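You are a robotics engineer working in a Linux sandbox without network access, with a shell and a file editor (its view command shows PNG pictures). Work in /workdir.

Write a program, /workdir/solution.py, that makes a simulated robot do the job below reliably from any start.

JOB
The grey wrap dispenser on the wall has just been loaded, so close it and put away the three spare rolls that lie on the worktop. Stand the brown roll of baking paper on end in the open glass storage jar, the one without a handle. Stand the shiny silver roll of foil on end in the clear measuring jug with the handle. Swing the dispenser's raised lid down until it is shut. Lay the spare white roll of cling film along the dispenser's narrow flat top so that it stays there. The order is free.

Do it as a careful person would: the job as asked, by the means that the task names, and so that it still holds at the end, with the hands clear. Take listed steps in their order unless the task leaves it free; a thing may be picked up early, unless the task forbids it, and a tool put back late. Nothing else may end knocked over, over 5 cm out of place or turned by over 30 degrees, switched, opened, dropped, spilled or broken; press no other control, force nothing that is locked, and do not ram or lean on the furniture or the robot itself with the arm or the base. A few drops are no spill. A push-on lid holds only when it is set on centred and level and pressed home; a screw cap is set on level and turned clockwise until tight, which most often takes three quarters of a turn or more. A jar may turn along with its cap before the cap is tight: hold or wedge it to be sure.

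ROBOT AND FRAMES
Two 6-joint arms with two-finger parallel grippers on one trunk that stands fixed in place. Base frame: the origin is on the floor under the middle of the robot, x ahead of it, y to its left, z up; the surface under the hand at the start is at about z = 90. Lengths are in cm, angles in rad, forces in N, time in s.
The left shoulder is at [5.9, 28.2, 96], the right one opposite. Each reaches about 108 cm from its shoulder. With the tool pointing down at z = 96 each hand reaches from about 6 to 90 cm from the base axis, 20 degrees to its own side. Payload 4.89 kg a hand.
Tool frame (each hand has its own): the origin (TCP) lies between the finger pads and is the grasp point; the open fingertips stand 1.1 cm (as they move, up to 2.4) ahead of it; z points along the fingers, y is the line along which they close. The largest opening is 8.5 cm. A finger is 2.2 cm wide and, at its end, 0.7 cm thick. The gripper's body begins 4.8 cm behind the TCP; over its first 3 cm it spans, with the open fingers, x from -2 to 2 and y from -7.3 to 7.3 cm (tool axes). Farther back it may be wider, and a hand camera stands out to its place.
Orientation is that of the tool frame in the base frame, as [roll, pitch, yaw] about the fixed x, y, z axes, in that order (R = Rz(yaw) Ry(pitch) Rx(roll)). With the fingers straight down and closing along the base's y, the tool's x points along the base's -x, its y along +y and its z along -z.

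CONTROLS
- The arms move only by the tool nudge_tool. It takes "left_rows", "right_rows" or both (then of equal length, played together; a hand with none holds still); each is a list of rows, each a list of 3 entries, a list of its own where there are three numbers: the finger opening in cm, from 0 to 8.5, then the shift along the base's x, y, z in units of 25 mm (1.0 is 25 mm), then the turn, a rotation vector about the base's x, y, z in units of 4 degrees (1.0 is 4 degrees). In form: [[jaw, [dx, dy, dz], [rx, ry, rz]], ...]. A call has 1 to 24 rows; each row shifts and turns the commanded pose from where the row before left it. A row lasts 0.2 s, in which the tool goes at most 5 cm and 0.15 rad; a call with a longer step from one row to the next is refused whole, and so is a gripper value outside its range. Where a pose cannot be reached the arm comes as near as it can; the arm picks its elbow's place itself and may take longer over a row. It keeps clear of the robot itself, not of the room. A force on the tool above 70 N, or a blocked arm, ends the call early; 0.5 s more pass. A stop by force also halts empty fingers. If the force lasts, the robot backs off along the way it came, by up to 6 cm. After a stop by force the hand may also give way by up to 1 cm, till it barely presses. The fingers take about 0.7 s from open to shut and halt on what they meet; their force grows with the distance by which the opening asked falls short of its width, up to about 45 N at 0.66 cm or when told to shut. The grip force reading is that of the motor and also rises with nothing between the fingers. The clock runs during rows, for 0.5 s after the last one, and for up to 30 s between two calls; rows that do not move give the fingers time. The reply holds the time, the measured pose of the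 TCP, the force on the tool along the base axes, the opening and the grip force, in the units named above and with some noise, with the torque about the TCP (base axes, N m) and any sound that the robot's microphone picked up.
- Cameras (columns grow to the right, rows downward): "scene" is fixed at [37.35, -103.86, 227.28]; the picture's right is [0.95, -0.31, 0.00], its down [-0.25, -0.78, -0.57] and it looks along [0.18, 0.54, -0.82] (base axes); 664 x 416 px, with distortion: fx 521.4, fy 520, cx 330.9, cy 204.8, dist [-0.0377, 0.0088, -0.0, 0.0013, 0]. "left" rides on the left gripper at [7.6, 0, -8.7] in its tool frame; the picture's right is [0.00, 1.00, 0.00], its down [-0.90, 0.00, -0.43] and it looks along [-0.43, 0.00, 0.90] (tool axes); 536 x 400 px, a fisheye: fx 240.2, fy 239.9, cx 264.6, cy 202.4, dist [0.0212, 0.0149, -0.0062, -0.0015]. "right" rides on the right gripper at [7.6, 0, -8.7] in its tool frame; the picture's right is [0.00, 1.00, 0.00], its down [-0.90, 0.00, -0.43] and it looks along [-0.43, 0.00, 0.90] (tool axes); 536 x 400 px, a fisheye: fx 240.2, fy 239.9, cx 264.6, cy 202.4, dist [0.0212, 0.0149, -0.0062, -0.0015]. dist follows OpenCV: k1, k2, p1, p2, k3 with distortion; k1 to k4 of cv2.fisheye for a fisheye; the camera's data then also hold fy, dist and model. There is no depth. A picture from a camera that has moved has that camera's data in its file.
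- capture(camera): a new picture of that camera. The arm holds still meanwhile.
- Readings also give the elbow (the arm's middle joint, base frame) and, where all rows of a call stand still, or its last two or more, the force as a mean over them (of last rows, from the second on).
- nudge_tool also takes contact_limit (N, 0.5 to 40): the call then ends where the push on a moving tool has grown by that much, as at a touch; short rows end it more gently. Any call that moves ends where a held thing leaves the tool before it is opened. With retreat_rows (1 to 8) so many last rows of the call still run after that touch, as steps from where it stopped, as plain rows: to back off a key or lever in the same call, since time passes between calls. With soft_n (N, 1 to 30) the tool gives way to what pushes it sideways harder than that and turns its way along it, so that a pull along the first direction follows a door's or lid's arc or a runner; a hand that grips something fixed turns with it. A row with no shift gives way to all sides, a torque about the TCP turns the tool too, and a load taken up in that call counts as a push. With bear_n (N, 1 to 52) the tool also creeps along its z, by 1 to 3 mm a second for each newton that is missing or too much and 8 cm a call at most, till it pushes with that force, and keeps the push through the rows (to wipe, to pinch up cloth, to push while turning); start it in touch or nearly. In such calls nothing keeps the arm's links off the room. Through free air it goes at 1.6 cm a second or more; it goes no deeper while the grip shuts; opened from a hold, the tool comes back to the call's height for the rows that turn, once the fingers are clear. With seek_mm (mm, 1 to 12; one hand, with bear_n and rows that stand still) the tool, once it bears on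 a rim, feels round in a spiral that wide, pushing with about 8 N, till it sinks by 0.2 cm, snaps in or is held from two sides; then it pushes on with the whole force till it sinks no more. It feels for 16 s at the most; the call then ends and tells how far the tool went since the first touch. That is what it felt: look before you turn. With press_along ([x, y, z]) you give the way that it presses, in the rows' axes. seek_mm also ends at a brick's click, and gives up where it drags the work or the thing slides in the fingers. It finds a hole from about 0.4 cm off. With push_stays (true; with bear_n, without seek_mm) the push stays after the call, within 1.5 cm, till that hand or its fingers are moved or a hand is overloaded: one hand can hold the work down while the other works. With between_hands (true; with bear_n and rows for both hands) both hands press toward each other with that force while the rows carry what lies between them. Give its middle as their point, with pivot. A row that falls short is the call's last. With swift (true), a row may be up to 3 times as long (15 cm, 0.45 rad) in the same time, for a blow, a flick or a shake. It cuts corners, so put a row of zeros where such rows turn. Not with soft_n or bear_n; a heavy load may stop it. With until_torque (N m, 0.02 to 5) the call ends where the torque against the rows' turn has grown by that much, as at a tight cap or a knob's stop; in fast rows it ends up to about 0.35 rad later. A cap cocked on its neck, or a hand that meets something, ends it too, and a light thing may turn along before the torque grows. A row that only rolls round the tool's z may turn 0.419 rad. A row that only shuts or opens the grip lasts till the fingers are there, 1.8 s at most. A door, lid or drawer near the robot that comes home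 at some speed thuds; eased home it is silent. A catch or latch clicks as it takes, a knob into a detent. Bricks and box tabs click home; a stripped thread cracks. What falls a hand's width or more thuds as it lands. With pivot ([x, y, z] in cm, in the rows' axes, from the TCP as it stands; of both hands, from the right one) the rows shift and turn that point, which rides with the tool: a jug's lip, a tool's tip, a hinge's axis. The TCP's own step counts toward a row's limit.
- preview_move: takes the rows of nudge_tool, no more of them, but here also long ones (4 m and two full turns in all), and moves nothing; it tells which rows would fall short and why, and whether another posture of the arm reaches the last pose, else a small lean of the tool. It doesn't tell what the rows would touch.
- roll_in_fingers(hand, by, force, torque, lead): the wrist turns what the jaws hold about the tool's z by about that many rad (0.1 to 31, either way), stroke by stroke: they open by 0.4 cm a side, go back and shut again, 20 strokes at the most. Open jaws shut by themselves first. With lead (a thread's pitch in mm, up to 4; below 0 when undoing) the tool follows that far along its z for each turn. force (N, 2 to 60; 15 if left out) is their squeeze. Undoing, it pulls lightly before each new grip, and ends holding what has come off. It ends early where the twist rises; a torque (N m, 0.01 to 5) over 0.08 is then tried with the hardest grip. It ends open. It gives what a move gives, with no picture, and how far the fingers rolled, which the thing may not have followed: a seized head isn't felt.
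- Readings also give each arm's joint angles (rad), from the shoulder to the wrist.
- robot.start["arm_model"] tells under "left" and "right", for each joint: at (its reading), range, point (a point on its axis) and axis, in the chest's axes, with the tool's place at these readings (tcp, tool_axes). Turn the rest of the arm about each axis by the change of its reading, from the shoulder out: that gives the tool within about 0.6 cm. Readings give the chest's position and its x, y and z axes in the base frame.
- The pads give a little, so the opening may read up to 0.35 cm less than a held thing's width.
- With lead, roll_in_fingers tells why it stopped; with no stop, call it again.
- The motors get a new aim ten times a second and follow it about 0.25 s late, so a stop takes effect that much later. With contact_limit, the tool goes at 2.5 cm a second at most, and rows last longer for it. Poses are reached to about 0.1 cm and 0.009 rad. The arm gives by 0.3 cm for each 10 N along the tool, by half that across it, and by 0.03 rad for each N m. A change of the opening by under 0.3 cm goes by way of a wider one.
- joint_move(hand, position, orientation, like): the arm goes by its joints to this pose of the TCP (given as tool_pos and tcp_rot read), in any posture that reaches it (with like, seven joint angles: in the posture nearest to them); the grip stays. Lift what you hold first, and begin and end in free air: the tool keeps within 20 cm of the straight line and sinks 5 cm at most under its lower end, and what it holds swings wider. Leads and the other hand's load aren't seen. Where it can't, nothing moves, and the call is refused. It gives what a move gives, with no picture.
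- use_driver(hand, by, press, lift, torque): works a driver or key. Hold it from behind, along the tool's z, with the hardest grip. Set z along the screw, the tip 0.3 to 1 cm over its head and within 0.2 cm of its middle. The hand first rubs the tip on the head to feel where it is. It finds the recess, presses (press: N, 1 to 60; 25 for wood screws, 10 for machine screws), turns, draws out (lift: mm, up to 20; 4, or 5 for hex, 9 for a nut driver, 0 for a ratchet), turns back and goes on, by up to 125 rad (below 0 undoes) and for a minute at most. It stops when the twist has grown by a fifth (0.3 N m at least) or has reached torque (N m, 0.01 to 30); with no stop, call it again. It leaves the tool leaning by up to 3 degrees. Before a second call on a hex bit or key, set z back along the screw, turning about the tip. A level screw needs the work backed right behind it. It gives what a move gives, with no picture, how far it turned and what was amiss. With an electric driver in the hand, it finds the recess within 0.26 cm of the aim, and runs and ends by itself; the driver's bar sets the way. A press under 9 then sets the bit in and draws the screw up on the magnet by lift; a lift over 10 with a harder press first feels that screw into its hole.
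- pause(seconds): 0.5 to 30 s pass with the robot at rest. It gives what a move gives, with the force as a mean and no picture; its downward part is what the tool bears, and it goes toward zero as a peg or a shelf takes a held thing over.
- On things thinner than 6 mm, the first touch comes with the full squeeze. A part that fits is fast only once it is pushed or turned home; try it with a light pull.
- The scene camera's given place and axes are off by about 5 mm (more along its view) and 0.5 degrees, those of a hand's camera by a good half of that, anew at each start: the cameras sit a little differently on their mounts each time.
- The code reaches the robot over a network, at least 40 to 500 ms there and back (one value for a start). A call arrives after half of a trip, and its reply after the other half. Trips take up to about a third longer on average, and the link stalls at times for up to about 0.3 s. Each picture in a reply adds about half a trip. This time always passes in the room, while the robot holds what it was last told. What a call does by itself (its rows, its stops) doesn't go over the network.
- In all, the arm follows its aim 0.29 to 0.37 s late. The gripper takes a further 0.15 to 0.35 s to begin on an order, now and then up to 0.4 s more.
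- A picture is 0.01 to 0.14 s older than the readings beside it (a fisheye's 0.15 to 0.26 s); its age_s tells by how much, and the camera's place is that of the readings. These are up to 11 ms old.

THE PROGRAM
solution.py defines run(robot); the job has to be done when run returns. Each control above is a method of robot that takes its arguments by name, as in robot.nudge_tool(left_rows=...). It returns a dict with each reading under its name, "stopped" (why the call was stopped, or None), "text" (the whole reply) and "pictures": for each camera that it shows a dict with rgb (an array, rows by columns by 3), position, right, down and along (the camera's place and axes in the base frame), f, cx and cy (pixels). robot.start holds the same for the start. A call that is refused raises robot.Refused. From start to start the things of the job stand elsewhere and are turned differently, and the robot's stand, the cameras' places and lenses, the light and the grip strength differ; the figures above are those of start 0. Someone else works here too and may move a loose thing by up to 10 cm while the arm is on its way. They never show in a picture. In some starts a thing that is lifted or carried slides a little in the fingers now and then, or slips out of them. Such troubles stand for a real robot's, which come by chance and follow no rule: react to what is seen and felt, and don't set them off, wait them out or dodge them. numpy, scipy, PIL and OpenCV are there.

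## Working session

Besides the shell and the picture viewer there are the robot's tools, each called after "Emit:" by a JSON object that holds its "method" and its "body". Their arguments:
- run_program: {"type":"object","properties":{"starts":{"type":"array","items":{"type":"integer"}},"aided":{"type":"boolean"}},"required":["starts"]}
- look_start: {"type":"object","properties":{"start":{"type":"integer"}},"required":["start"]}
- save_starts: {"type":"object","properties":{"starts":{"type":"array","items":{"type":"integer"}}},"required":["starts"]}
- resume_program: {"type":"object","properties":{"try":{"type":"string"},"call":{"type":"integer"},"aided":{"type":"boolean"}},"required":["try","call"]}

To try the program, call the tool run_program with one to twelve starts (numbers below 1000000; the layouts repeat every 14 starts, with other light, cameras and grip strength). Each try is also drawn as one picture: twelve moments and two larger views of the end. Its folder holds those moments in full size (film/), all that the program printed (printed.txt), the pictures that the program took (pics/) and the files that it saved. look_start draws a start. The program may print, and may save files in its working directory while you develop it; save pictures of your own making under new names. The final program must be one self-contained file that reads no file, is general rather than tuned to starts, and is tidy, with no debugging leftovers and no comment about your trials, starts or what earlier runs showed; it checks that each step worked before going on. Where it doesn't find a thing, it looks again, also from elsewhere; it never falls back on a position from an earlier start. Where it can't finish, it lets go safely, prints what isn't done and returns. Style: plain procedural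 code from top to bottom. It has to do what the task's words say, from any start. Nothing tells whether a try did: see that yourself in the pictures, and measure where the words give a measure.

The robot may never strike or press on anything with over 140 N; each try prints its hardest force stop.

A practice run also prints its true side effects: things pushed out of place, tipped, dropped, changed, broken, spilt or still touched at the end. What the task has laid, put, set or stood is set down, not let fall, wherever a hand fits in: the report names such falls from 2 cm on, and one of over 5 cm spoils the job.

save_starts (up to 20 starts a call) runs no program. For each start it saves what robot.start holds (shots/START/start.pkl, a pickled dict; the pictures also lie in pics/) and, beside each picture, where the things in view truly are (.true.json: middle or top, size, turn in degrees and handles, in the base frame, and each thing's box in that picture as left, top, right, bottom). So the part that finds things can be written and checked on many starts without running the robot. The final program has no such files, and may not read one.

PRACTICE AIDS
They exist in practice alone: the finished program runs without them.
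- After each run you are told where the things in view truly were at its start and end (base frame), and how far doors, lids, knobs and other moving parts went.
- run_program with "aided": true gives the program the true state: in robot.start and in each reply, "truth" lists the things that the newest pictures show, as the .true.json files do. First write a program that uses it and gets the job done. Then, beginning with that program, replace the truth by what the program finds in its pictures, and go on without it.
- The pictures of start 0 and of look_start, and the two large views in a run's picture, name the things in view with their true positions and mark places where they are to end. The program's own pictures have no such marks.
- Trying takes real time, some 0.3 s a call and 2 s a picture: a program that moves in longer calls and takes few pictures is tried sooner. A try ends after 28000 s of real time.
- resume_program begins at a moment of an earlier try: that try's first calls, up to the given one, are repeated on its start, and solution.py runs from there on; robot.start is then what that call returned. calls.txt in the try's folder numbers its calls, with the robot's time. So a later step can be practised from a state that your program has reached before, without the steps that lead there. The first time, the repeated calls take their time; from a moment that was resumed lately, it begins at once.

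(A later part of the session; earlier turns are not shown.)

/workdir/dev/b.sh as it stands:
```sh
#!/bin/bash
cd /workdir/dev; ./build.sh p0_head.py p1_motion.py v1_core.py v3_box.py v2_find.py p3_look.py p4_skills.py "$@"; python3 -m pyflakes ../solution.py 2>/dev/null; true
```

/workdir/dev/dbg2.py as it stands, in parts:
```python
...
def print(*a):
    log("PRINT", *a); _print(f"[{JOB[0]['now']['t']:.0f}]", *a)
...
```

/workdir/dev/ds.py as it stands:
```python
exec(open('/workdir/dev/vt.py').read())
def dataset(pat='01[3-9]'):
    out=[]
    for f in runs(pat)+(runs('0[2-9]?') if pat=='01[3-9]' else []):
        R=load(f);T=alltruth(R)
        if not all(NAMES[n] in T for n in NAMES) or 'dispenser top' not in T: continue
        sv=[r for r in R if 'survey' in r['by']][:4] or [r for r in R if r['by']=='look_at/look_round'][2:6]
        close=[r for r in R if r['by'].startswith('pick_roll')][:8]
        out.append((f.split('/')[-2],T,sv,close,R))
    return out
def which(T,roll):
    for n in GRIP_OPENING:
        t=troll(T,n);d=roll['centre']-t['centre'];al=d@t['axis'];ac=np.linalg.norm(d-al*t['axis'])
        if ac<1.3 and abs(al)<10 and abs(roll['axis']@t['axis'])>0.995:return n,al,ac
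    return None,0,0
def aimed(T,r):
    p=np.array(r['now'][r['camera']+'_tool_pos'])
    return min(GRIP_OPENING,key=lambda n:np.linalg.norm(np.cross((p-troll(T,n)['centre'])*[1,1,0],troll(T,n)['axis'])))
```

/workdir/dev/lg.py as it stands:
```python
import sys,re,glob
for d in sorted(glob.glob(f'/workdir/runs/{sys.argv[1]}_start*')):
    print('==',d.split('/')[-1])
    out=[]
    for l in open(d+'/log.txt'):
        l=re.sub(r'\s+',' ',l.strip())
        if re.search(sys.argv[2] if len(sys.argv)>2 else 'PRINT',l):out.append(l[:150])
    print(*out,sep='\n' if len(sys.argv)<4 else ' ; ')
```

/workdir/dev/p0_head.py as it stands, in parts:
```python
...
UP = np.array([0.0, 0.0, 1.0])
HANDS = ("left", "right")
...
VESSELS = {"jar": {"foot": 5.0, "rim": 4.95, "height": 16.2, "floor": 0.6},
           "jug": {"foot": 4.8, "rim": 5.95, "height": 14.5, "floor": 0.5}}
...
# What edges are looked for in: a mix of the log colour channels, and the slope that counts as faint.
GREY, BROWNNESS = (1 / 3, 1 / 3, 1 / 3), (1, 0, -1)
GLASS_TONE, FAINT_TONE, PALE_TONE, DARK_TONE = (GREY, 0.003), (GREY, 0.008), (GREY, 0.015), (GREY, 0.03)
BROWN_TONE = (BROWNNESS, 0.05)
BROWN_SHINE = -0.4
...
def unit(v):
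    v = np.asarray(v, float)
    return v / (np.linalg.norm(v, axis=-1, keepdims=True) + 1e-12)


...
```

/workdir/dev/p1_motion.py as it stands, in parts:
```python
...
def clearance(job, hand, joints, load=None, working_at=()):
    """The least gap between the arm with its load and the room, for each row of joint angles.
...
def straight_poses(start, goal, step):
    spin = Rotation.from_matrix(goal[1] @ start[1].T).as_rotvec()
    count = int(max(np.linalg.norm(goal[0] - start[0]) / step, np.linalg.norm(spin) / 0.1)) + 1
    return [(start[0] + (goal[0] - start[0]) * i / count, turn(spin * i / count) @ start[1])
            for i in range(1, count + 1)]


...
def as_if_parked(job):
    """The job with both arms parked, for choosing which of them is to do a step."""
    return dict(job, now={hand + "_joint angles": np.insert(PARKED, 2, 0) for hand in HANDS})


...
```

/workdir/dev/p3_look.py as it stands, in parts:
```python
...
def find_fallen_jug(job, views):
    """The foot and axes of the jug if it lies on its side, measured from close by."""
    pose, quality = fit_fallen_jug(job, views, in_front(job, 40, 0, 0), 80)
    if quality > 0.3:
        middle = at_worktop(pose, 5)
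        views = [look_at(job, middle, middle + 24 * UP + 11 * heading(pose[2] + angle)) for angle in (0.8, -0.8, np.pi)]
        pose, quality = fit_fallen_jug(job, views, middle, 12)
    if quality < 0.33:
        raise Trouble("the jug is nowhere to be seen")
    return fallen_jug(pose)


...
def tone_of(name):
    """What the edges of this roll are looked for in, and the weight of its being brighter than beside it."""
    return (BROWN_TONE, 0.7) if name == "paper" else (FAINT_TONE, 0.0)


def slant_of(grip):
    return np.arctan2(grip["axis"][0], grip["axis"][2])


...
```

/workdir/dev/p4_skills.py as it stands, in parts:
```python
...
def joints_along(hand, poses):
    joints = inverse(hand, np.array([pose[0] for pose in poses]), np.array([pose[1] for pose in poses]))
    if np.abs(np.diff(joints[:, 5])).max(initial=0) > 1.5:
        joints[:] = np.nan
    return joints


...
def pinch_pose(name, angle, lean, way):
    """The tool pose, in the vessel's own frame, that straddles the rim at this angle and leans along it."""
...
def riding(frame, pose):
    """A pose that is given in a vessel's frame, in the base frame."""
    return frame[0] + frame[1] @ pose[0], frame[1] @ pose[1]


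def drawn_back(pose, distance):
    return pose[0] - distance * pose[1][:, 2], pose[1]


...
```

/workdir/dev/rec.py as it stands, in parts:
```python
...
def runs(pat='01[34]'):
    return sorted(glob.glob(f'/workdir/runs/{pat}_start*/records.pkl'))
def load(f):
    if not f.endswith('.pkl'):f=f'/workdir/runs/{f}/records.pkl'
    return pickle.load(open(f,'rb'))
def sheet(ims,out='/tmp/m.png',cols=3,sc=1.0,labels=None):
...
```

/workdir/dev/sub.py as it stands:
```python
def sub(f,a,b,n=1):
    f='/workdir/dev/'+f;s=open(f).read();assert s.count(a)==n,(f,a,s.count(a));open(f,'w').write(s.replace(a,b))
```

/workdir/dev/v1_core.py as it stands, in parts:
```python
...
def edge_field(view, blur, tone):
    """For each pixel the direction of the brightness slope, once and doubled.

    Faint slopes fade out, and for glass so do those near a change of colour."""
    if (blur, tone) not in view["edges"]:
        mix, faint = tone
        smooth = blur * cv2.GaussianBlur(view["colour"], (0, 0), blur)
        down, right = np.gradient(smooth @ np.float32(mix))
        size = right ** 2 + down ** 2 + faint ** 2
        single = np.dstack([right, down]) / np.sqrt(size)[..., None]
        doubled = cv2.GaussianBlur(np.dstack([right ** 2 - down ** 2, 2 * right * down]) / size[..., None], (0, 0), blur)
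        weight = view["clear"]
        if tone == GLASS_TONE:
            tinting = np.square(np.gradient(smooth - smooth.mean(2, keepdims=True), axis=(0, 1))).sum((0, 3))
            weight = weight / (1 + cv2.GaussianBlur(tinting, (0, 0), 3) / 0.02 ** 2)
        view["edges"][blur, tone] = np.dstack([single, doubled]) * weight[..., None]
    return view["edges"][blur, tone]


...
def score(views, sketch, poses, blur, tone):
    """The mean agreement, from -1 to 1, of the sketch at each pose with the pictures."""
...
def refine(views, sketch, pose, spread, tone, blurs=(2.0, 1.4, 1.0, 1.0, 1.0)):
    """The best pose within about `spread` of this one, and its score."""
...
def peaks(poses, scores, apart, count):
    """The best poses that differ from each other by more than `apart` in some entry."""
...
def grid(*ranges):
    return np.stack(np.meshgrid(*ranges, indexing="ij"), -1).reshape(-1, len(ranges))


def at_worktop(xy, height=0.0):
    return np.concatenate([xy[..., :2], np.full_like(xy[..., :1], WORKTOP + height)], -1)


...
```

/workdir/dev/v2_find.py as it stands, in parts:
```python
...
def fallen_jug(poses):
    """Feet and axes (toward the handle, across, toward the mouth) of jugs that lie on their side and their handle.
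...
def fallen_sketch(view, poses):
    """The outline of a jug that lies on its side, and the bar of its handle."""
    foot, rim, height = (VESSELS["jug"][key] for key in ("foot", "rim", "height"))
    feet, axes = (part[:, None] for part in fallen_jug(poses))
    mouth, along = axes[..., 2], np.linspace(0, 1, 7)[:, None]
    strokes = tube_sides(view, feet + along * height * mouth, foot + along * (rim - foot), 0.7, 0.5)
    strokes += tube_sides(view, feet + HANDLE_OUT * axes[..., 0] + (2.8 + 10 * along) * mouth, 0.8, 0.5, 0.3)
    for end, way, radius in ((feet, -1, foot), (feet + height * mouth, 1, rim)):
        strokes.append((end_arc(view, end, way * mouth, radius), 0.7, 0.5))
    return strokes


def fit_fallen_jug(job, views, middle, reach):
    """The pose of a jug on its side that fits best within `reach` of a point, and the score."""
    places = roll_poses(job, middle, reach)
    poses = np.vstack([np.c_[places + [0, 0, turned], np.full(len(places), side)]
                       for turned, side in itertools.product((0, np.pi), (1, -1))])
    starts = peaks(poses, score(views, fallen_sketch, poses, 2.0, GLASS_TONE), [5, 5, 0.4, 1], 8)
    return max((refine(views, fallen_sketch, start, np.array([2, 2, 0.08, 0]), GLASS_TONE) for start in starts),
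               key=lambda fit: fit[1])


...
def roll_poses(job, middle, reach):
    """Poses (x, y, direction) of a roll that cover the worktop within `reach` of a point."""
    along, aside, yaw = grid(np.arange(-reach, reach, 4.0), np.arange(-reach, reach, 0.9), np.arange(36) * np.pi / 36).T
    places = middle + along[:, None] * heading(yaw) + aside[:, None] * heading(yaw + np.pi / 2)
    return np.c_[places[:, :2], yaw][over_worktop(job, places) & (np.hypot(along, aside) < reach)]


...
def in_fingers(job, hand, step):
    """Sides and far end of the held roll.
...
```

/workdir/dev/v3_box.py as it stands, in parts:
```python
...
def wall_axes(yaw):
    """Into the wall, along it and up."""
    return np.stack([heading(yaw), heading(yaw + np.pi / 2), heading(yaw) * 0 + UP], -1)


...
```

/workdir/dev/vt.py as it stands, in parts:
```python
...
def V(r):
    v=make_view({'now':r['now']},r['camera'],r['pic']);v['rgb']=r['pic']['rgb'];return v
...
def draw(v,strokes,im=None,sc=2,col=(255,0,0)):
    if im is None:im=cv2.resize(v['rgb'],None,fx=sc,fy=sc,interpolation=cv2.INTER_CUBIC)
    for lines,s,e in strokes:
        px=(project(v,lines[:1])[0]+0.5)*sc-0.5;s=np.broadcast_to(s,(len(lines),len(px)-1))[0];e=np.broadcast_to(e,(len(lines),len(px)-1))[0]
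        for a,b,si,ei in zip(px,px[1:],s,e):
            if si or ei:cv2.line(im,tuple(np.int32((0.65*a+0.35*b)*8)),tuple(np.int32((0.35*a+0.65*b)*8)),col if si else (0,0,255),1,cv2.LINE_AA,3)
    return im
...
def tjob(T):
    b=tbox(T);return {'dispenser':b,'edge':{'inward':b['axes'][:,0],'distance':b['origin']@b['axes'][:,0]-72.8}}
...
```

Emit:
{"method": "run_program", "body": {"starts": [53], "aided": true}}

```text
start 53: the program ran to its end; ended at 852 s after 334 calls; force stops 0; side effects: none; picture: runs/035_start53/film.png
truly, at the start (base frame, cm): new baking paper roll middle [41.0, 23.0, 91.7], turned -176.0 degrees; glass storage jar middle [31.6, 49.1, 98.2], turned 70.0 degrees; new kitchen foil roll middle [45.0, 2.0, 91.7], turned -180.0 degrees; measuring jug middle [46.3, -9.8, 94.8], turned 140.0 degrees; dispenser lid middle [83.2, 15.8, 130.3], turned to 101.7 degrees (shut 0.0, open 102.0); new cling film roll middle [61.0, 13.0, 91.7], turned 0.0 degrees; dispenser top top [91.9, 15.8, 132.0], turned -90.0 degrees; tomato middle [63.0, -36.0, 93.1], turned -90.0 degrees; cereal bowl middle [61.1, -15.0, 93.4], turned -91.0 degrees; cherry tomato middle [61.1, -16.9, 92.2], turned -91.0 degrees; cherry tomato middle [59.5, -14.1, 92.2], turned -11.0 degrees; side plate middle [62.0, -37.0, 91.0], turned -70.0 degrees; cherry tomato middle [62.7, -14.1, 92.2], turned -51.0 degrees; apple middle [77.5, -25.0, 93.3], turned -90.0 degrees; mug middle [68.5, -52.0, 94.7], turned 10.0 degrees; lemon middle [78.0, -12.0, 92.8], turned -65.0 degrees
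truly, at the end (base frame, cm): new baking paper roll middle [31.8, 49.4, 105.3], turned 166.0 degrees; glass storage jar middle [31.6, 49.1, 98.2], turned 70.0 degrees; new kitchen foil roll middle [45.0, 2.0, 91.7], turned -180.0 degrees; measuring jug middle [46.3, -9.8, 94.8], turned 140.0 degrees; dispenser lid middle [89.1, 15.8, 122.2], turned to -0.0 degrees (shut 0.0, open 102.0); new cling film roll middle [93.3, 15.6, 133.8], turned 0.0 degrees; dispenser top top [91.9, 15.8, 132.0], turned -90.0 degrees
truly, parts that move: dispenser lid turns from 0 (shut) to 102 (open) degrees: 101.7 at the start, -0 to 101.7 on the way, -0 at the end; foil flap turns from 0 (shut) to 60 (open) degrees: -0 at the start, -0 to -0 on the way, -0 at the end; lunch box catch turns from 0 (shut) to 90 (open) degrees: 0 at the start, 0 to 0 on the way, 0 at the end; lunch box lid turns from 0 (shut) to 105 (open) degrees: -0 at the start, -0 to -0 on the way, -0 at the end; film clip's sprung half turns from -6 (shut) to 28 (open) degrees: -2.4 at the start, -2.4 to -2.4 on the way, -2.4 at the end; film clip's sprung half turns from -6 (shut) to 28 (open) degrees: -2.4 at the start, -2.4 to -2.4 on the way, -2.4 at the end; film clip's sprung half turns from -6 (shut) to 28 (open) degrees: -2.4 at the start, -2.4 to -2.4 on the way, -2.4 at the end
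[291] the jug lies on its side and cannot be reached
[391] the jug lies on its side and cannot be reached
[493] the jug lies on its side and cannot be reached
[654] the jug lies on its side and cannot be reached
[750] the jug lies on its side and cannot be reached
[846] the jug lies on its side and cannot be reached
[852] Not done: standing the foil in the jug
finished 852.0 cpu 548
```

```bash
cd /workdir/dev; python3 lg.py 035 'fallen ' | cut -c1-170; cat > /tmp/s.py <<'E'
import sys;sys.path.insert(0,'/workdir/dev')
exec(open('/workdir/dev/vt.py').read())
exec(open('/workdir/dev/p3_look.py').read());exec(open('/workdir/dev/p4_skills.py').read())
R=load(runs('035')[0])
r=[r for r in R if 'find_fallen' in r['by']][0]
job=dict(r['job'],now=r['now'],held={})
print(job['edge'],job['vessels'])
lying=fallen_jug(np.array([47.2,-10.5,0.91,1.]))
foot,axes=lying;print(foot,axes)
for ahead in (0,0.7,1.5,3):
    handle = unit(np.cross(UP, np.cross(axes[:, 0], UP)) - (axes[:, 0] @ axes[:, 2]) * axes[:, 2])
    upright = at_worktop(foot + ahead * axes[:, 2], 2.0), wall_axes(np.arctan2(handle[1], handle[0]))
    frames = [(place + VESSELS["jug"]["foot"] * np.sin(np.arccos(tilted[2, 2])) * UP, tilted)
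              for place, tilted in straight_poses((at_worktop(foot, 2.0), axes), upright, 1.0)]
    out=[]
    for hand, angle, lean, way in itertools.product(HANDS, (-95,-75, -55, -35, 35, 55, 75,95), (-55, -45, -35,-25,25, 35, 45, 55), (1, -1)):
        grip = pinch_pose("jug", np.radians(angle), np.radians(lean), way)
        poses = [riding(frame, grip) for frame in [lying] + frames]
        joints = joints_along(hand, [drawn_back(poses[0], 12), *poses, drawn_back(poses[-1], 12)])
        c=clearance(as_if_parked(job), hand, joints, working_at=["worktop"])
        out.append((round(c.min(),1),int(c.argmin()),len(c),hand,angle,lean,way))
    print(ahead,sorted(out)[::-1][:5])
E
python3 /tmp/s.py
```

```text
== 035_start53
249 fallen [85.18 13.72 1.57 -1. ] 0.4
291 fallen [85.67 5.1 4.59 1. ] 0.44
349 fallen [85.23 14.16 4.73 1. ] 0.4
391 fallen [85.56 7.66 1.74 -1. ] 0.43
448 fallen [85.14 14.2 4.73 1. ] 0.4
493 fallen [85.67 8.51 1.72 -1. ] 0.41
613 fallen [85.36 13.57 1.6 -1. ] 0.4
654 fallen [85.49 17.39 4.45 1. ] 0.41
707 fallen [85.3 14.03 4.75 1. ] 0.39
750 fallen [85.61 7.68 1.75 -1. ] 0.41
804 fallen [85.3 14.04 4.73 1. ] 0.4
846 fallen [86.01 20.67 1.83 -1. ] 0.42
{'inward': array([ 0.99999946, -0.00103867,  0.        ]), 'distance': np.float64(22.167877153673246)} {'jar': {'foot': array([31.95140436, 49.05860342, 90.        ])}}
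[ 42.7642721  -16.20598455  94.80179993] [[-0.68832973 -0.38970876  0.61182454]
 [ 0.57899407  0.21294588  0.78703235]
 [-0.43699891  0.89598055  0.07906208]]
0 [(np.float64(7.2), 18, 19, 'right', 35, 45, 1), (np.float64(7.1), 1, 19, 'right', 35, 45, -1), (np.float64(6.4), 18, 19, 'left', 35, 25, 1), (np.float64(5.1), 18, 19, 'right', 35, 55, 1), (np.float64(5.1), 18, 19, 'right', 35, 55, -1)]
0.7 [(np.float64(7.2), 1, 19, 'right', 35, 45, 1), (np.float64(7.1), 1, 19, 'right', 35, 45, -1), (np.float64(6.5), 1, 19, 'left', 35, 25, 1), (np.float64(5.5), 18, 19, 'right', 35, 55, 1), (np.float64(5.5), 18, 19, 'right', 35, 55, -1)]
1.5 [(np.float64(7.2), 1, 19, 'right', 35, 45, 1), (np.float64(7.1), 1, 19, 'right', 35, 45, -1), (np.float64(6.5), 1, 19, 'left', 35, 25, 1), (np.float64(6.1), 18, 19, 'right', 35, 55, 1), (np.float64(6.1), 18, 19, 'right', 35, 55, -1)]
3 [(np.float64(7.2), 18, 19, 'right', 35, 55, 1), (np.float64(7.2), 18, 19, 'right', 35, 55, -1), (np.float64(7.2), 1, 19, 'right', 35, 45, 1), (np.float64(7.1), 1, 19, 'right', 35, 45, -1), (np.float64(6.5), 1, 19, 'left', 35, 25, 1)]
```

```bash
cd /workdir/dev; cat rec.py | head -40; cat > /tmp/s.py <<'E'
import sys;sys.path.insert(0,'/workdir/dev')
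exec(open('/workdir/dev/vt.py').read())
R=load(runs('035')[0])
i=[k for k,r in enumerate(R) if 'find_fallen' in r['by']][0]
sv=R[i-9:i]
true=np.array([[47.2,-10.5,0.91,1.]]);false=np.array([[85.18,13.72,1.57,-1.]])
vs=[V(r) for r in sv]
print(refine(vs,fallen_sketch,true[0],np.array([1,1,.05,0]),GLASS_TONE),score(vs,fallen_sketch,false,1.0,GLASS_TONE))
print(score(vs,fallen_sketch,true,2.0,GLASS_TONE),score(vs,fallen_sketch,false,2.0,GLASS_TONE))
ims=[]
for v in [vs[k] for k in (1,2,5,6)]:
    im=draw(v,fallen_sketch(v,true));im=draw(v,fallen_sketch(v,false),im)
    ims.append(cv2.resize(im,None,fx=0.75,fy=0.75,interpolation=cv2.INTER_AREA))
cv2.imwrite('/tmp/m.png',np.vstack([np.hstack(ims[:2]),np.hstack(ims[2:])])[...,::-1])
E
python3 /tmp/s.py
```

```text
import pickle,glob,numpy as np,cv2
from PIL import Image
def runs(pat='01[34]'):
    return sorted(glob.glob(f'/workdir/runs/{pat}_start*/records.pkl'))
def load(f):
    if not f.endswith('.pkl'):f=f'/workdir/runs/{f}/records.pkl'
    return pickle.load(open(f,'rb'))
def sheet(ims,out='/tmp/m.png',cols=3,sc=1.0,labels=None):
    ims=[np.ascontiguousarray(i if i.ndim==3 else np.dstack([i]*3)) for i in ims]
    ims=[cv2.resize(np.clip(i,0,255).astype(np.uint8),None,fx=sc,fy=sc,interpolation=cv2.INTER_AREA if sc<1 else cv2.INTER_CUBIC) for i in ims]
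    h=max(i.shape[0] for i in ims);w=max(i.shape[1] for i in ims)
    M=np.zeros((h*((len(ims)+cols-1)//cols),w*cols,3),np.uint8)
    for k,i in enumerate(ims):
        if labels:cv2.putText(i,str(labels[k]),(3,14),0,0.45,(255,255,0))
        M[k//cols*h:k//cols*h+i.shape[0],k%cols*w:k%cols*w+i.shape[1]]=i
    Image.fromarray(M).save(out)
(array([ 47.39034494, -11.05842261,   0.92335361,   1.        ]), np.float64(0.4227468375676684)) [0.40169821]
[0.25152372] [0.40995655]
```

View /tmp/m.png

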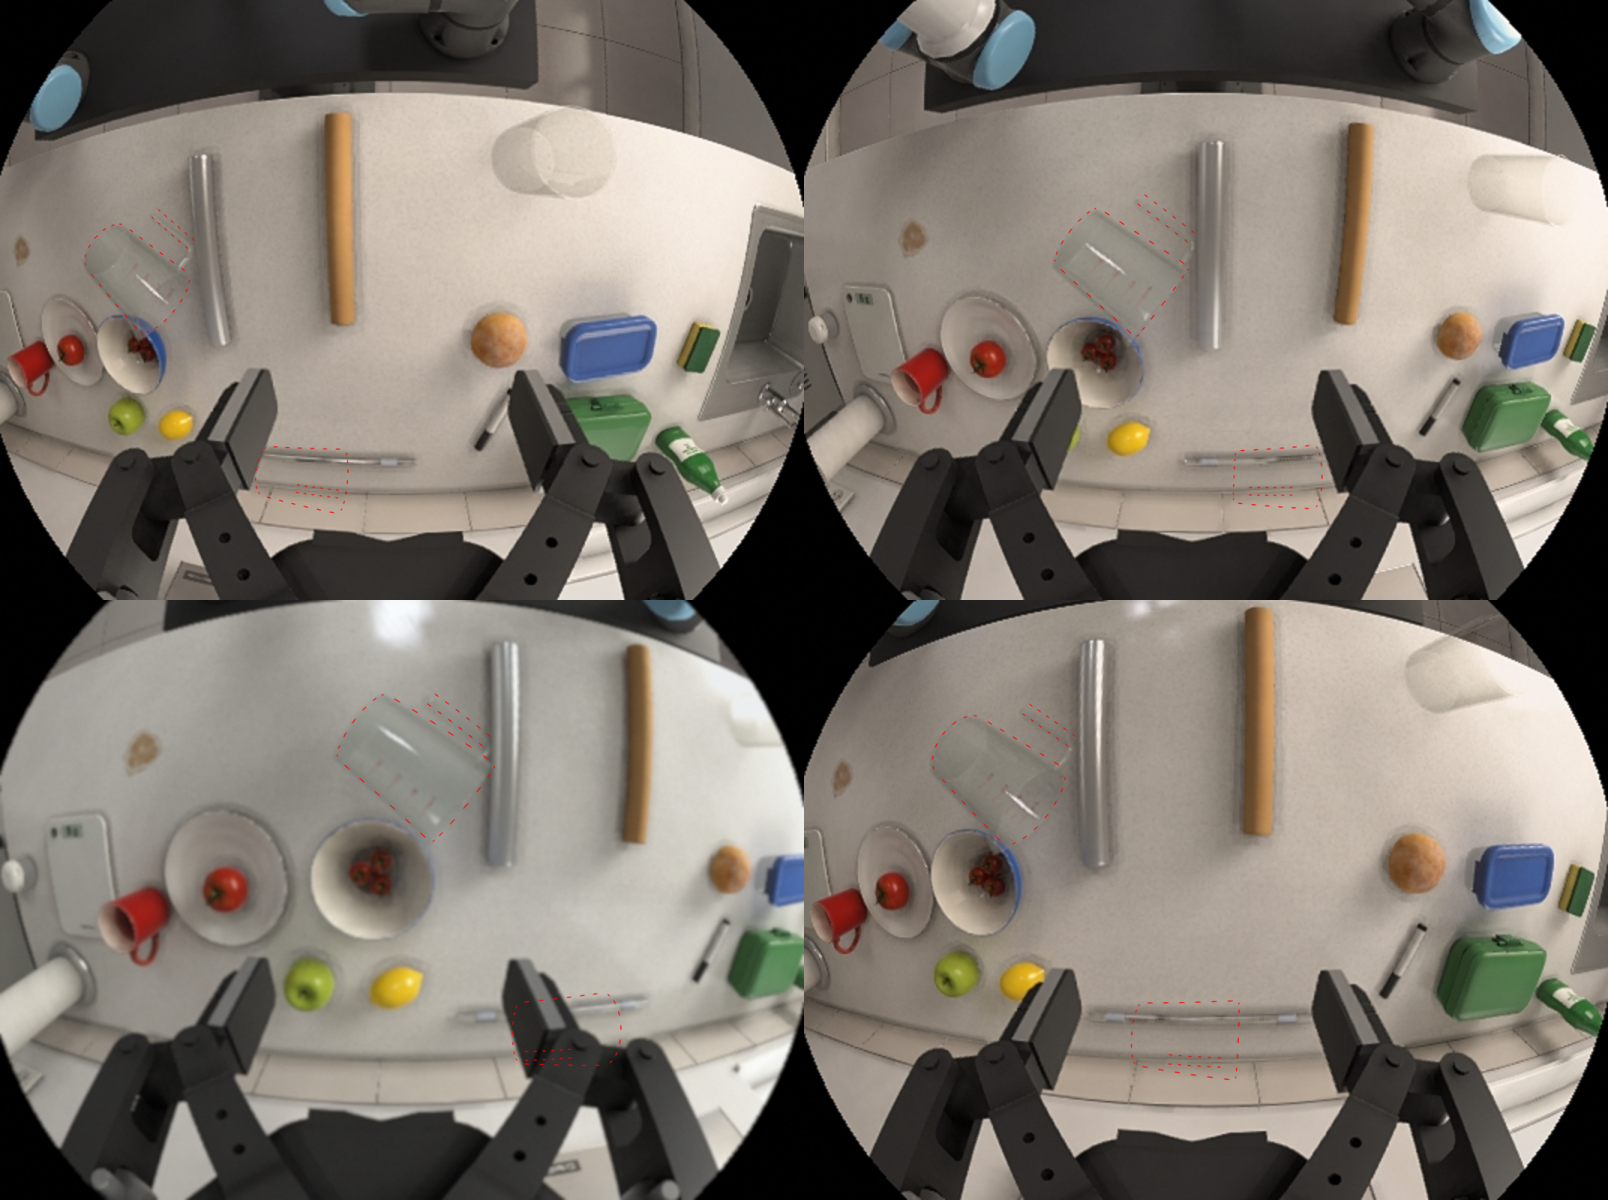

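```bash
cd /workdir/dev; cat > /tmp/s.py <<'E'
import sys;sys.path.insert(0,'/workdir/dev')
exec(open('/workdir/dev/vt.py').read())
parts=[lambda v,p,s=s:[fallen_sketch(v,p)[i] for i in s] for s in ((0,),(1,),(2,3),(4,),(5,))]
def show(tag,vs,job):
    places = roll_poses(job, at_worktop(job['dispenser']['origin']-40*job['dispenser']['axes'][:,0]), 80)
    poses = np.vstack([np.c_[places + [0, 0, turned], np.full(len(places), side)] for turned, side in itertools.product((0, np.pi), (1, -1))])
    t=time.time()
    st=peaks(poses, score(vs, fallen_sketch, poses, 2.0, GLASS_TONE), [5, 5, 0.4, 1], 30)
    fits=[refine(vs, fallen_sketch, s, np.array([2, 2, 0.08, 0]), GLASS_TONE) for s in st]
    rows=[]
    for k,(p,q) in enumerate(fits):
        ps=np.array([score(vs,s,p[None],1.0,GLASS_TONE)[0] for s in parts])
        rows.append((ps[[0,1,3,4]].min(),k,p.round(1),round(q,2),ps.round(2)))
    rows.sort(key=lambda r:-r[0])
    print(tag,round(time.time()-t))
    for r in rows[:3]:print('   ',*r[1:])
for run in ['035_start53','034_start39','033_start25']:
    R=load(run);i=[k for k,r in enumerate(R) if 'find_fallen' in r['by']][0]
    show(run,[V(r) for r in R[i-9:i]],R[i]['job'])
E
time python3 /tmp/s.py
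```

```text
035_start53 48
    27 [37.6 -3.8  2.9 -1. ] 0.27 [0.24 0.13 0.29 0.14 0.1 ]
    19 [37.2 -3.9  6.   1. ] 0.24 [0.14 0.26 0.27 0.05 0.07]
    21 [87.1 54.2  2.1 -1. ] 0.31 [0.33 0.22 0.17 0.05 0.04]
034_start39 44
    11 [ 47.2 -10.1   0.9  -1. ] 0.41 [0.35 0.48 0.04 0.44 0.1 ]
    1 [ 47.4 -10.2   0.9   1. ] 0.48 [0.35 0.48 0.29 0.42 0.08]
    26 [38.1 -2.4  5.9  1. ] 0.26 [0.23 0.26 0.23 0.07 0.09]
033_start25 47
    25 [36.4  1.1  5.6 -1. ] 0.25 [0.26 0.22 0.08 0.12 0.17]
    26 [ 61.  -36.2   4.   -1. ] 0.3 [0.12 0.14 0.32 0.24 0.11]
    21 [35.9  0.3  5.7  1. ] 0.26 [0.26 0.23 0.11 0.11 0.15]
real	2m21.934s
user	2m19.909s
sys	0m2.467s
```

```bash
cd /workdir/dev; cat > /tmp/s.py <<'E'
import sys;sys.path.insert(0,'/workdir/dev')
exec(open('/workdir/dev/vt.py').read())
ims=[]
for run in ['035_start53','034_start39','033_start25']:
    R=load(run);i=[k for k,r in enumerate(R) if 'find_fallen' in r['by']][0]
    for r in (R[i-7],R[i-4]):
        v=V(r);g=cv2.GaussianBlur(v['colour'],(0,0),2)@np.float32([-0.8,1,-0.2])
        g=g-np.median(g[100:250,150:400])
        ims.append(128+g*1500)
sheet(ims,cols=3,sc=0.9)
E
time python3 /tmp/s.py
```

```text
real	0m1.245s
user	0m1.173s
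sys	0m0.297s
```

View /tmp/m.png

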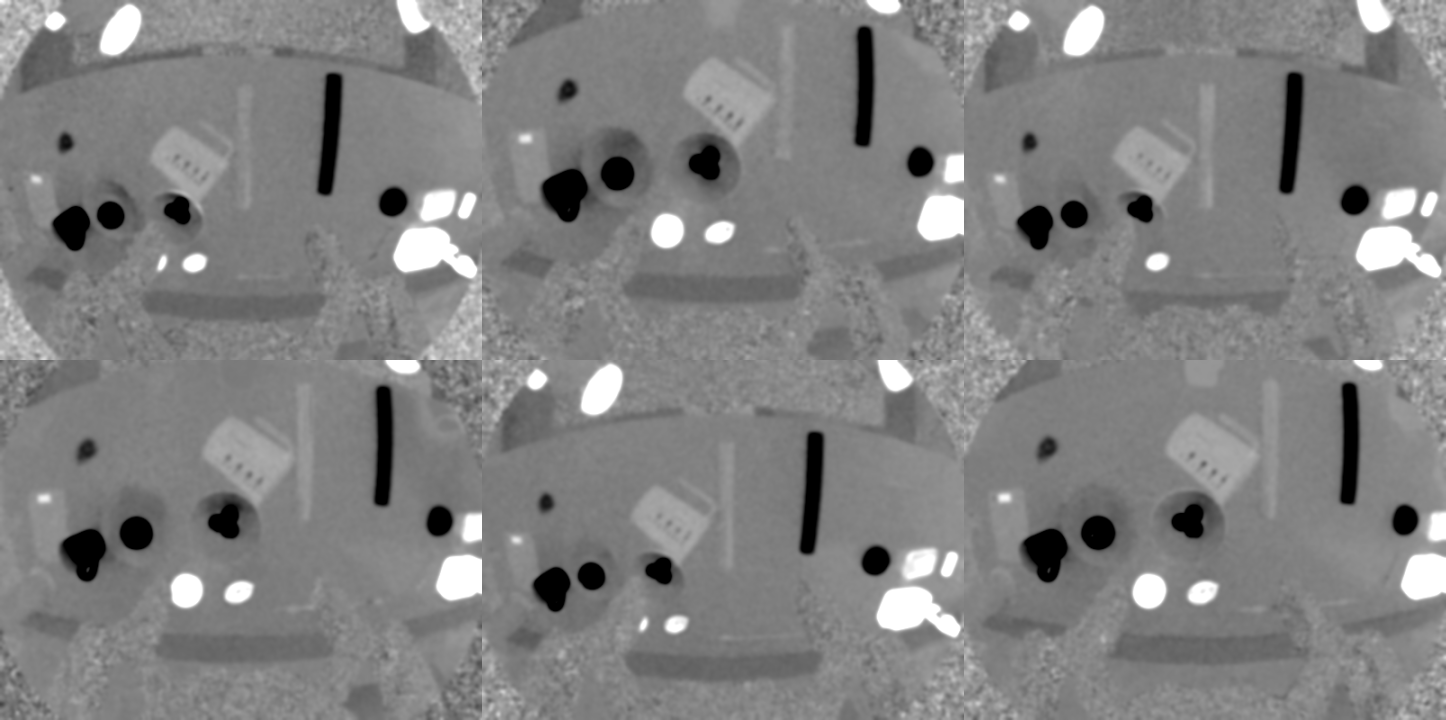

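```bash
cd /workdir/dev; python3 - <<'E'
from sub import sub
sub('p0_head.py','''GREY, BROWNNESS = (1 / 3, 1 / 3, 1 / 3), (1, 0, -1)
''','''GREY, BROWNNESS, REDNESS = (1 / 3, 1 / 3, 1 / 3), (1, 0, -1), (0.8, -1, 0.2)
''')
sub('p0_head.py','BROWN_TONE = (BROWNNESS, 0.05)','BROWN_TONE, GLASS_TINT = (BROWNNESS, 0.05), (REDNESS, 0.005)')
sub('v1_core.py','if tone == GLASS_TONE:','if tone in (GLASS_TONE, GLASS_TINT):')
E
cat > /tmp/s.py <<'E'
import sys;sys.path.insert(0,'/workdir/dev')
exec(open('/workdir/dev/ds.py').read())
def show(tag,vs,job):
    places = roll_poses(job, at_worktop(job['dispenser']['origin']-40*job['dispenser']['axes'][:,0]), 80)
    poses = np.vstack([np.c_[places + [0, 0, turned], np.full(len(places), side)] for turned, side in itertools.product((0, np.pi), (1, -1))])
    t=time.time()
    st=peaks(poses, score(vs, fallen_sketch, poses, 2.5, GLASS_TINT), [5, 5, 0.4, 1], 8)
    fits=[refine(vs, fallen_sketch, s, np.array([2, 2, 0.08, 0]), GLASS_TINT,(2.5,2.,1.5,1.5)) for s in st]
    print(tag,round(time.time()-t),*[f"| {k} {p.round(1)} {q:.2f}" for k,(p,q) in sorted(enumerate(fits),key=lambda f:-f[1][1])[:3]],flush=True)
if sys.argv[1]=='a':
  for run in ['035_start53','034_start39','033_start25']:
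    R=load(run);i=[k for k,r in enumerate(R) if 'find_fallen' in r['by']][0]
    show(run,[V(r) for r in R[i-9:i]],R[i]['job'])
else:
  for tag,T,sv,close,R in dataset('019'):
    show(tag,[V(r) for r in sv],tjob(T))
E
python3 /tmp/s.py a > /tmp/a.txt & python3 /tmp/s.py b; wait; cat /tmp/a.txt
```

```text
019_start118 18 | 0 [ 57.5 -58.5   6.1  -1. ] 0.17 | 4 [ 57.  -58.4  -0.1  -1. ] 0.16 | 1 [ 57.7 -58.5   6.1   1. ] 0.16
019_start119 18 | 0 [ 67.1 -82.9   6.1  -1. ] 0.19 | 1 [ 67.2 -82.8   6.1   1. ] 0.17 | 3 [ 67.8 -82.8   3.2  -1. ] 0.16
019_start140 18 | 1 [  57.3 -112.7    6.1   -1. ] 0.16 | 2 [  57.6 -113.3    3.    -1. ] 0.16 | 0 [  57.7 -113.1    3.     1. ] 0.16
019_start141 20 | 1 [  62.5 -108.5    6.1   -1. ] 0.19 | 3 [  62.5 -108.5    6.1    1. ] 0.18 | 0 [ 35.7 -76.4   4.6  -1. ] 0.16
019_start142 21 | 0 [ 57.6 -63.5   6.1  -1. ] 0.19 | 6 [ 57.6 -63.3  -0.1  -1. ] 0.18 | 2 [ 57.6 -63.6   6.1   1. ] 0.17
019_start144 21 | 0 [ 57.3 -43.5   6.1  -1. ] 0.18 | 1 [ 57.2 -43.4   6.1   1. ] 0.17 | 7 [ 37.8 -11.4   4.7  -1. ] 0.15
019_start149 26 | 0 [ 62.3 -37.7   6.2  -1. ] 0.17 | 1 [ 62.3 -37.6   6.2   1. ] 0.15 | 2 [ 63.  -37.7   3.    1. ] 0.15
035_start53 38 | 0 [ 47.5 -10.9   0.9   1. ] 0.37 | 1 [ 47.5 -10.8   0.9  -1. ] 0.32 | 4 [ 47.5 -10.8   1.1   1. ] 0.27
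034_start39 41 | 0 [ 47.3 -10.3   0.9   1. ] 0.36 | 1 [ 47.3 -10.2   0.9  -1. ] 0.31 | 4 [ 47.3 -10.3   1.1   1. ] 0.26
033_start25 54 | 0 [ 47.2 -10.5   0.9   1. ] 0.37 | 1 [ 47.1 -10.5   0.9  -1. ] 0.31 | 4 [ 47.1 -10.5   1.1   1. ] 0.28
```

```bash
cd /workdir/dev; python3 - <<'E'
from sub import sub
sub('v2_find.py','''    starts = peaks(poses, score(views, fallen_sketch, poses, 2.0, GLASS_TONE), [5, 5, 0.4, 1], 8)
    return max((refine(views, fallen_sketch, start, np.array([2, 2, 0.08, 0]), GLASS_TONE) for start in starts),
               key=lambda fit: fit[1])''','''    starts = peaks(poses, score(views, fallen_sketch, poses, 2.5, GLASS_TINT), [5, 5, 0.4, 1], 6)
    return max((refine(views, fallen_sketch, start, np.array([2, 2, 0.08, 0]), GLASS_TINT, (2.5, 2.0, 1.5, 1.5, 1.5))
                for start in starts), key=lambda fit: fit[1])''')
sub('v2_find.py','''"""The outline of a jug that lies on its side, and the bar of its handle."""''','''"""The outline of a jug that lies on its side, greener than the worktop, and the bar of its handle."""''')
sub('p3_look.py','''    if quality > 0.3:
        middle''','''    if quality > 0.24:
        middle''')
sub('p3_look.py','if quality < 0.33:','if quality < 0.27:')
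E
cat > /tmp/s.py <<'E'
import sys;sys.path.insert(0,'/workdir/dev')
exec(open('/workdir/dev/ds.py').read())
for run in ['034_start39','033_start25','035_start53']:
    R=load(run);i=[k for k,r in enumerate(R) if 'find_fallen' in r['by']][0]
    vs=[V(r) for r in R[i:i+3]]
    p,q=fit_fallen_jug(R[i]['job'],vs,np.array([47,-10,95.]) if '53' not in run else np.array([85,14,95.]),12)
    print(run,p.round(2),q,fallen_jug(p)[0].round(1))
E
python3 /tmp/s.py; ./b.sh dbg2.py
```

```text
034_start39 [ 47.52 -10.22   0.91   1.  ] 0.3916772814980098 [ 43.1 -15.9  94.8]
033_start25 [ 47.01 -10.57   0.93   1.  ] 0.3815116147046416 [ 42.7 -16.4  94.8]
035_start53 [84.42 13.03  4.51  1.  ] 0.1174034303198248 [85.8 20.1 94.8]
1605 ../solution.py
```

Emit:
{"method": "run_program", "body": {"starts": [53], "aided": true}}

```text
start 53: the program ran to its end; ended at 999 s after 409 calls; force stops 0; side effects: jug was pushed out of place; picture: runs/036_start53/film.png
truly, at the start (base frame, cm): new baking paper roll middle [41.0, 23.0, 91.7], turned -176.0 degrees; glass storage jar middle [31.6, 49.1, 98.2], turned 70.0 degrees; new kitchen foil roll middle [45.0, 2.0, 91.7], turned -180.0 degrees; measuring jug middle [46.3, -9.8, 94.8], turned 140.0 degrees; dispenser lid middle [83.2, 15.8, 130.3], turned to 101.7 degrees (shut 0.0, open 102.0); new cling film roll middle [61.0, 13.0, 91.7], turned 0.0 degrees; dispenser top top [91.9, 15.8, 132.0], turned -90.0 degrees; tomato middle [63.0, -36.0, 93.1], turned -90.0 degrees; cereal bowl middle [61.1, -15.0, 93.4], turned -91.0 degrees; cherry tomato middle [61.1, -16.9, 92.2], turned -91.0 degrees; cherry tomato middle [59.5, -14.1, 92.2], turned -11.0 degrees; side plate middle [62.0, -37.0,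 91.0], turned -70.0 degrees; cherry tomato middle [62.7, -14.1, 92.2], turned -51.0 degrees; apple middle [77.5, -25.0, 93.3], turned -90.0 degrees; mug middle [68.5, -52.0, 94.7], turned 10.0 degrees; lemon middle [78.0, -12.0, 92.8], turned -65.0 degrees
truly, at the end (base frame, cm): new baking paper roll middle [32.1, 49.5, 105.3], turned 167.0 degrees; glass storage jar middle [31.6, 49.1, 98.2], turned 70.0 degrees; new kitchen foil roll middle [26.5, -31.8, 92.1], turned -30.0 degrees; measuring jug middle [31.5, -23.5, 95.1], turned 132.0 degrees; dispenser lid middle [89.1, 15.8, 122.2], turned to -0.0 degrees (shut 0.0, open 102.0); new cling film roll middle [92.8, 15.5, 133.7], turned 173.0 degrees; dispenser top top [91.9, 15.8, 132.0], turned -90.0 degrees
truly, parts that move: dispenser lid turns from 0 (shut) to 102 (open) degrees: 101.7 at the start, 0 to 101.7 on the way, -0 at the end; foil flap turns from 0 (shut) to 60 (open) degrees: -0 at the start, -0 to -0 on the way, -0 at the end; lunch box catch turns from 0 (shut) to 90 (open) degrees: 0 at the start, 0 to 0 on the way, 0 at the end; lunch box lid turns from 0 (shut) to 105 (open) degrees: -0 at the start, -0 to -0 on the way, -0 at the end; film clip's sprung half turns from -6 (shut) to 28 (open) degrees: -2.4 at the start, -2.4 to -2.4 on the way, -2.4 at the end; film clip's sprung half turns from -6 (shut) to 28 (open) degrees: -2.4 at the start, -2.4 to -2.4 on the way, -2.4 at the end; film clip's sprung half turns from -6 (shut) to 28 (open) degrees: -2.4 at the start, -2.4 to -2.4 on the way, -2.4 at the end; kitchen scale tare button slides from 0 (shut) to 2 (open) mm: -0 at the start, -0 to -0 on the way, -0 at the end
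[419] the foil roll slipped out of the fingers
[536] the jug lies on its side and cannot be reached
[639] the jug lies on its side and cannot be reached
[804] the jug lies on its side and cannot be reached
[899] the jug lies on its side and cannot be reached
[993] the jug lies on its side and cannot be reached
[999] Not done: standing the foil in the jug
finished 998.9 cpu 552
```

```bash
cd /workdir/dev; python3 lg.py 036 '.' | awk '$1>=265 && $1<=430' | grep -v -E "rolls|PIC" | cut -c1-170
```

```text
283 fallen [ 47.34 -10.95 0.91 1. ] 0.39
298 pinched right [46.73 -2.84 97.68] [-0.63 -0.33 -0.7 ] 0.93 [0.6, -0.9, 9.5]
312 right [ 37.2 -17. 103.6] w 0.88 F 30.1 [-0.5, -0.1, -2.2] stopped in row 16 (right hand): the force on the tool changed by as much as
319 released [41.3, -15.2, 97.2] 142.0 0
342 vessel jug 85 [ 0.04 -0.27] 0.55
342 best handle_sketch [2.46] 0.18
342 handle 141.0 142.0
342 vessel jar 85 [ 0.41 -0.13] 0.58
342 pick left 42.0 3.8
363 vessel jug 1.5 [ 0.15 -0.23] 0.49
363 vessel jug 13 [ 0.15 -0.23] 0.49
363 best handle_sketch [2.41] 0.4
363 handle 138.0 142.0
370 vessel jug 1.5 [ 0.25 -0.1 ] 0.61
370 vessel jug 13 [ 0.25 -0.1 ] 0.61
370 best handle_sketch [2.57] 0.29
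370 handle 138.0 142.0
382 left [ 48.8 1.5 113.8] w 3.49 F 9.5 [-0.1, -0.1, -0.9]
382 placing 3.93
387 left [ 42.7 2.2 126.7] w 3.49 F 10.0 [0.6, -0.5, -1.5]
388 best in_fingers [-0.09 -0. -0.2 ] 0.57
388 slant 37.0
388 vessel jug 1.5 [-0.25 -0.29] 0.56
388 vessel jug 13 [-0.26 -0.32] 0.56
388 best handle_sketch [2.67] 0.18
388 handle 138.0 142.0
388 placing 3.93
391 left [ 43.1 -15.8 126.8] w 3.49 F 9.8 [0.1, 0.7, -0.4]
392 best in_fingers [-0.47 -0.15 -0.2 ] 0.41
392 slant 10.0
395 left [ 42.9 -15.7 126.8] w 3.49 F 10.0 [0.3, -0.2, -1.3]
401 vessel jug 1.5 [-0.16 0.04] 0.27
401 vessel jug 13 [-0.16 0.04] 0.27
404 left [ 43. -15.7 129.7] w 3.49 F 9.3 [-0.3, -0.5, -1.4]
404 placing 3.93
406 left [ 42.1 1.9 126.7] w 3.49 F 9.7 [-1.1, -0.3, -1.6]
407 best in_fingers [ 0.45 -0.15 0. ] 0.57
407 slant 36.0
407 vessel jug 1.5 [-0.22 -0.29] 0.57
407 vessel jug 13 [-0.22 -0.29] 0.57
407 best handle_sketch [2.46] 0.3
407 handle 138.0 142.0
407 placing 3.93
410 left [ 43. -15.6 126.6] w 3.49 F 9.3 [0.1, -0.3, -1.0]
412 best in_fingers [-0.38 -0.45 -0.2 ] 0.42
412 slant 14.0
414 left [ 42.9 -15.6 126.7] w 3.49 F 10.0 [-0.2, 0.9, -1.7]
419 left [ 42.9 -15.7 116.2] w 4.85 F 0.1 [0.2, 0.2, -0.2] stopped in row 22 (left hand): the held thing left the tool; the commanded
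419 PRINT the foil roll slipped out of the fingers
426 best roll_sketch [ 1.87 -2.8 -4. 2.4 ] 0.12
429 best roll_sketch [-2.8 -0.93 -2.4 1.6 ] 0.26
```

View /workdir/runs/036_start53/film.png

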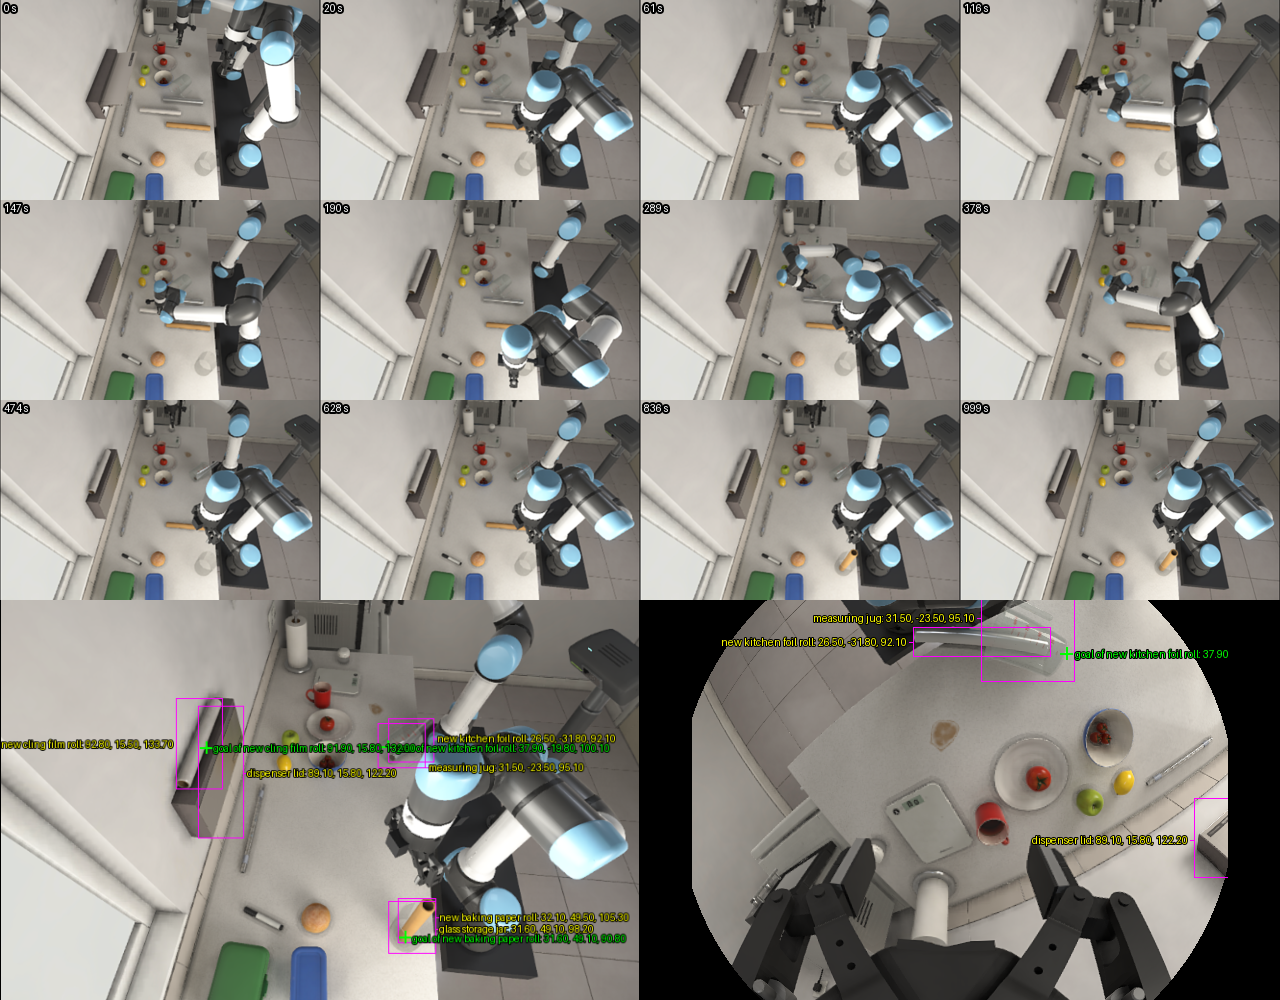

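```bash
cd /workdir/dev; grep -E "^30[5-9] " ../runs/033_start17/log.txt | cut -c1-150; cat > /tmp/s.py <<'E'
import sys;sys.path.insert(0,'/workdir/dev')
exec(open('/workdir/dev/ds.py').read());exec(open('/workdir/dev/p3_look.py').read())
R=load('036_start53')
ims=[]
for r in R:
    if r['held'] and r['now']['t']>380 and r['now']['t']<415:
        h=r['camera'];job={'now':r['now'],'held':r['held']};v=V(r);g=r['held'][h]
        tone,step=tone_of(g['name'])
        poses = grid(np.radians(np.arange(10, 115)) - slant_of(g), np.linspace(-0.45, 0.45, 7), np.linspace(-0.2, 0.2, 5))
        sk=in_fingers(job,h,step);s=score([v],sk,poses,1.2,tone)
        sl=np.degrees(poses[:,0]+slant_of(g)).round()
        print(r['now']['t'],r['by'],[f"{a}:{s[(sl>=a)&(sl<a+4)].max():.2f}" for a in range(10,54,4)])
        ims.append(draw(v,sk(v,poses[[s.argmax()]]))[100:700,230:830])
sheet(ims,cols=3,sc=0.8)
E
python3 /tmp/s.py
```

```text
306     left [ 34.2  20.6 126.6] w 3.46 F 6.9 [-1.0, 0.3, -1.2]  
307 PIC 19 left lower_into/stand_roll
307   best in_fingers [ 0.02 -0.15 -0.2 ] 0.5
307   slant 35.0
308     left [ 34.2  20.6 126.7] w 3.56 F 1.6 [-0.9, -1.2, -0.3] stopped in row 1 (left hand): the held thing left the tool; the commanded p heard: th
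309 PIC 20 left holds_roll/follow
309   best in_fingers [-0.07 -0.   -0.2 ] 0.23
309 PRINT the foil roll slipped out of the fingers
388.1 look_into/stand_roll ['10:0.46', '14:0.43', '18:0.45', '22:0.46', '26:0.47', '30:0.46', '34:0.57', '38:0.52', '42:0.46', '46:0.43', '50:0.32']
392.5 lower_into/stand_roll ['10:0.41', '14:0.38', '18:0.37', '22:0.35', '26:0.38', '30:0.39', '34:0.39', '38:0.34', '42:0.37', '46:0.29', '50:0.25']
400.8 lower_into/stand_roll ['10:0.36', '14:0.38', '18:0.39', '22:0.40', '26:0.42', '30:0.42', '34:0.41', '38:0.43', '42:0.45', '46:0.58', '50:0.48']
407.3 look_into/stand_roll ['10:0.48', '14:0.43', '18:0.43', '22:0.48', '26:0.48', '30:0.46', '34:0.57', '38:0.48', '42:0.43', '46:0.40', '50:0.32']
411.7 lower_into/stand_roll ['10:0.41', '14:0.42', '18:0.40', '22:0.40', '26:0.37', '30:0.35', '34:0.41', '38:0.39', '42:0.41', '46:0.30', '50:0.26']
```

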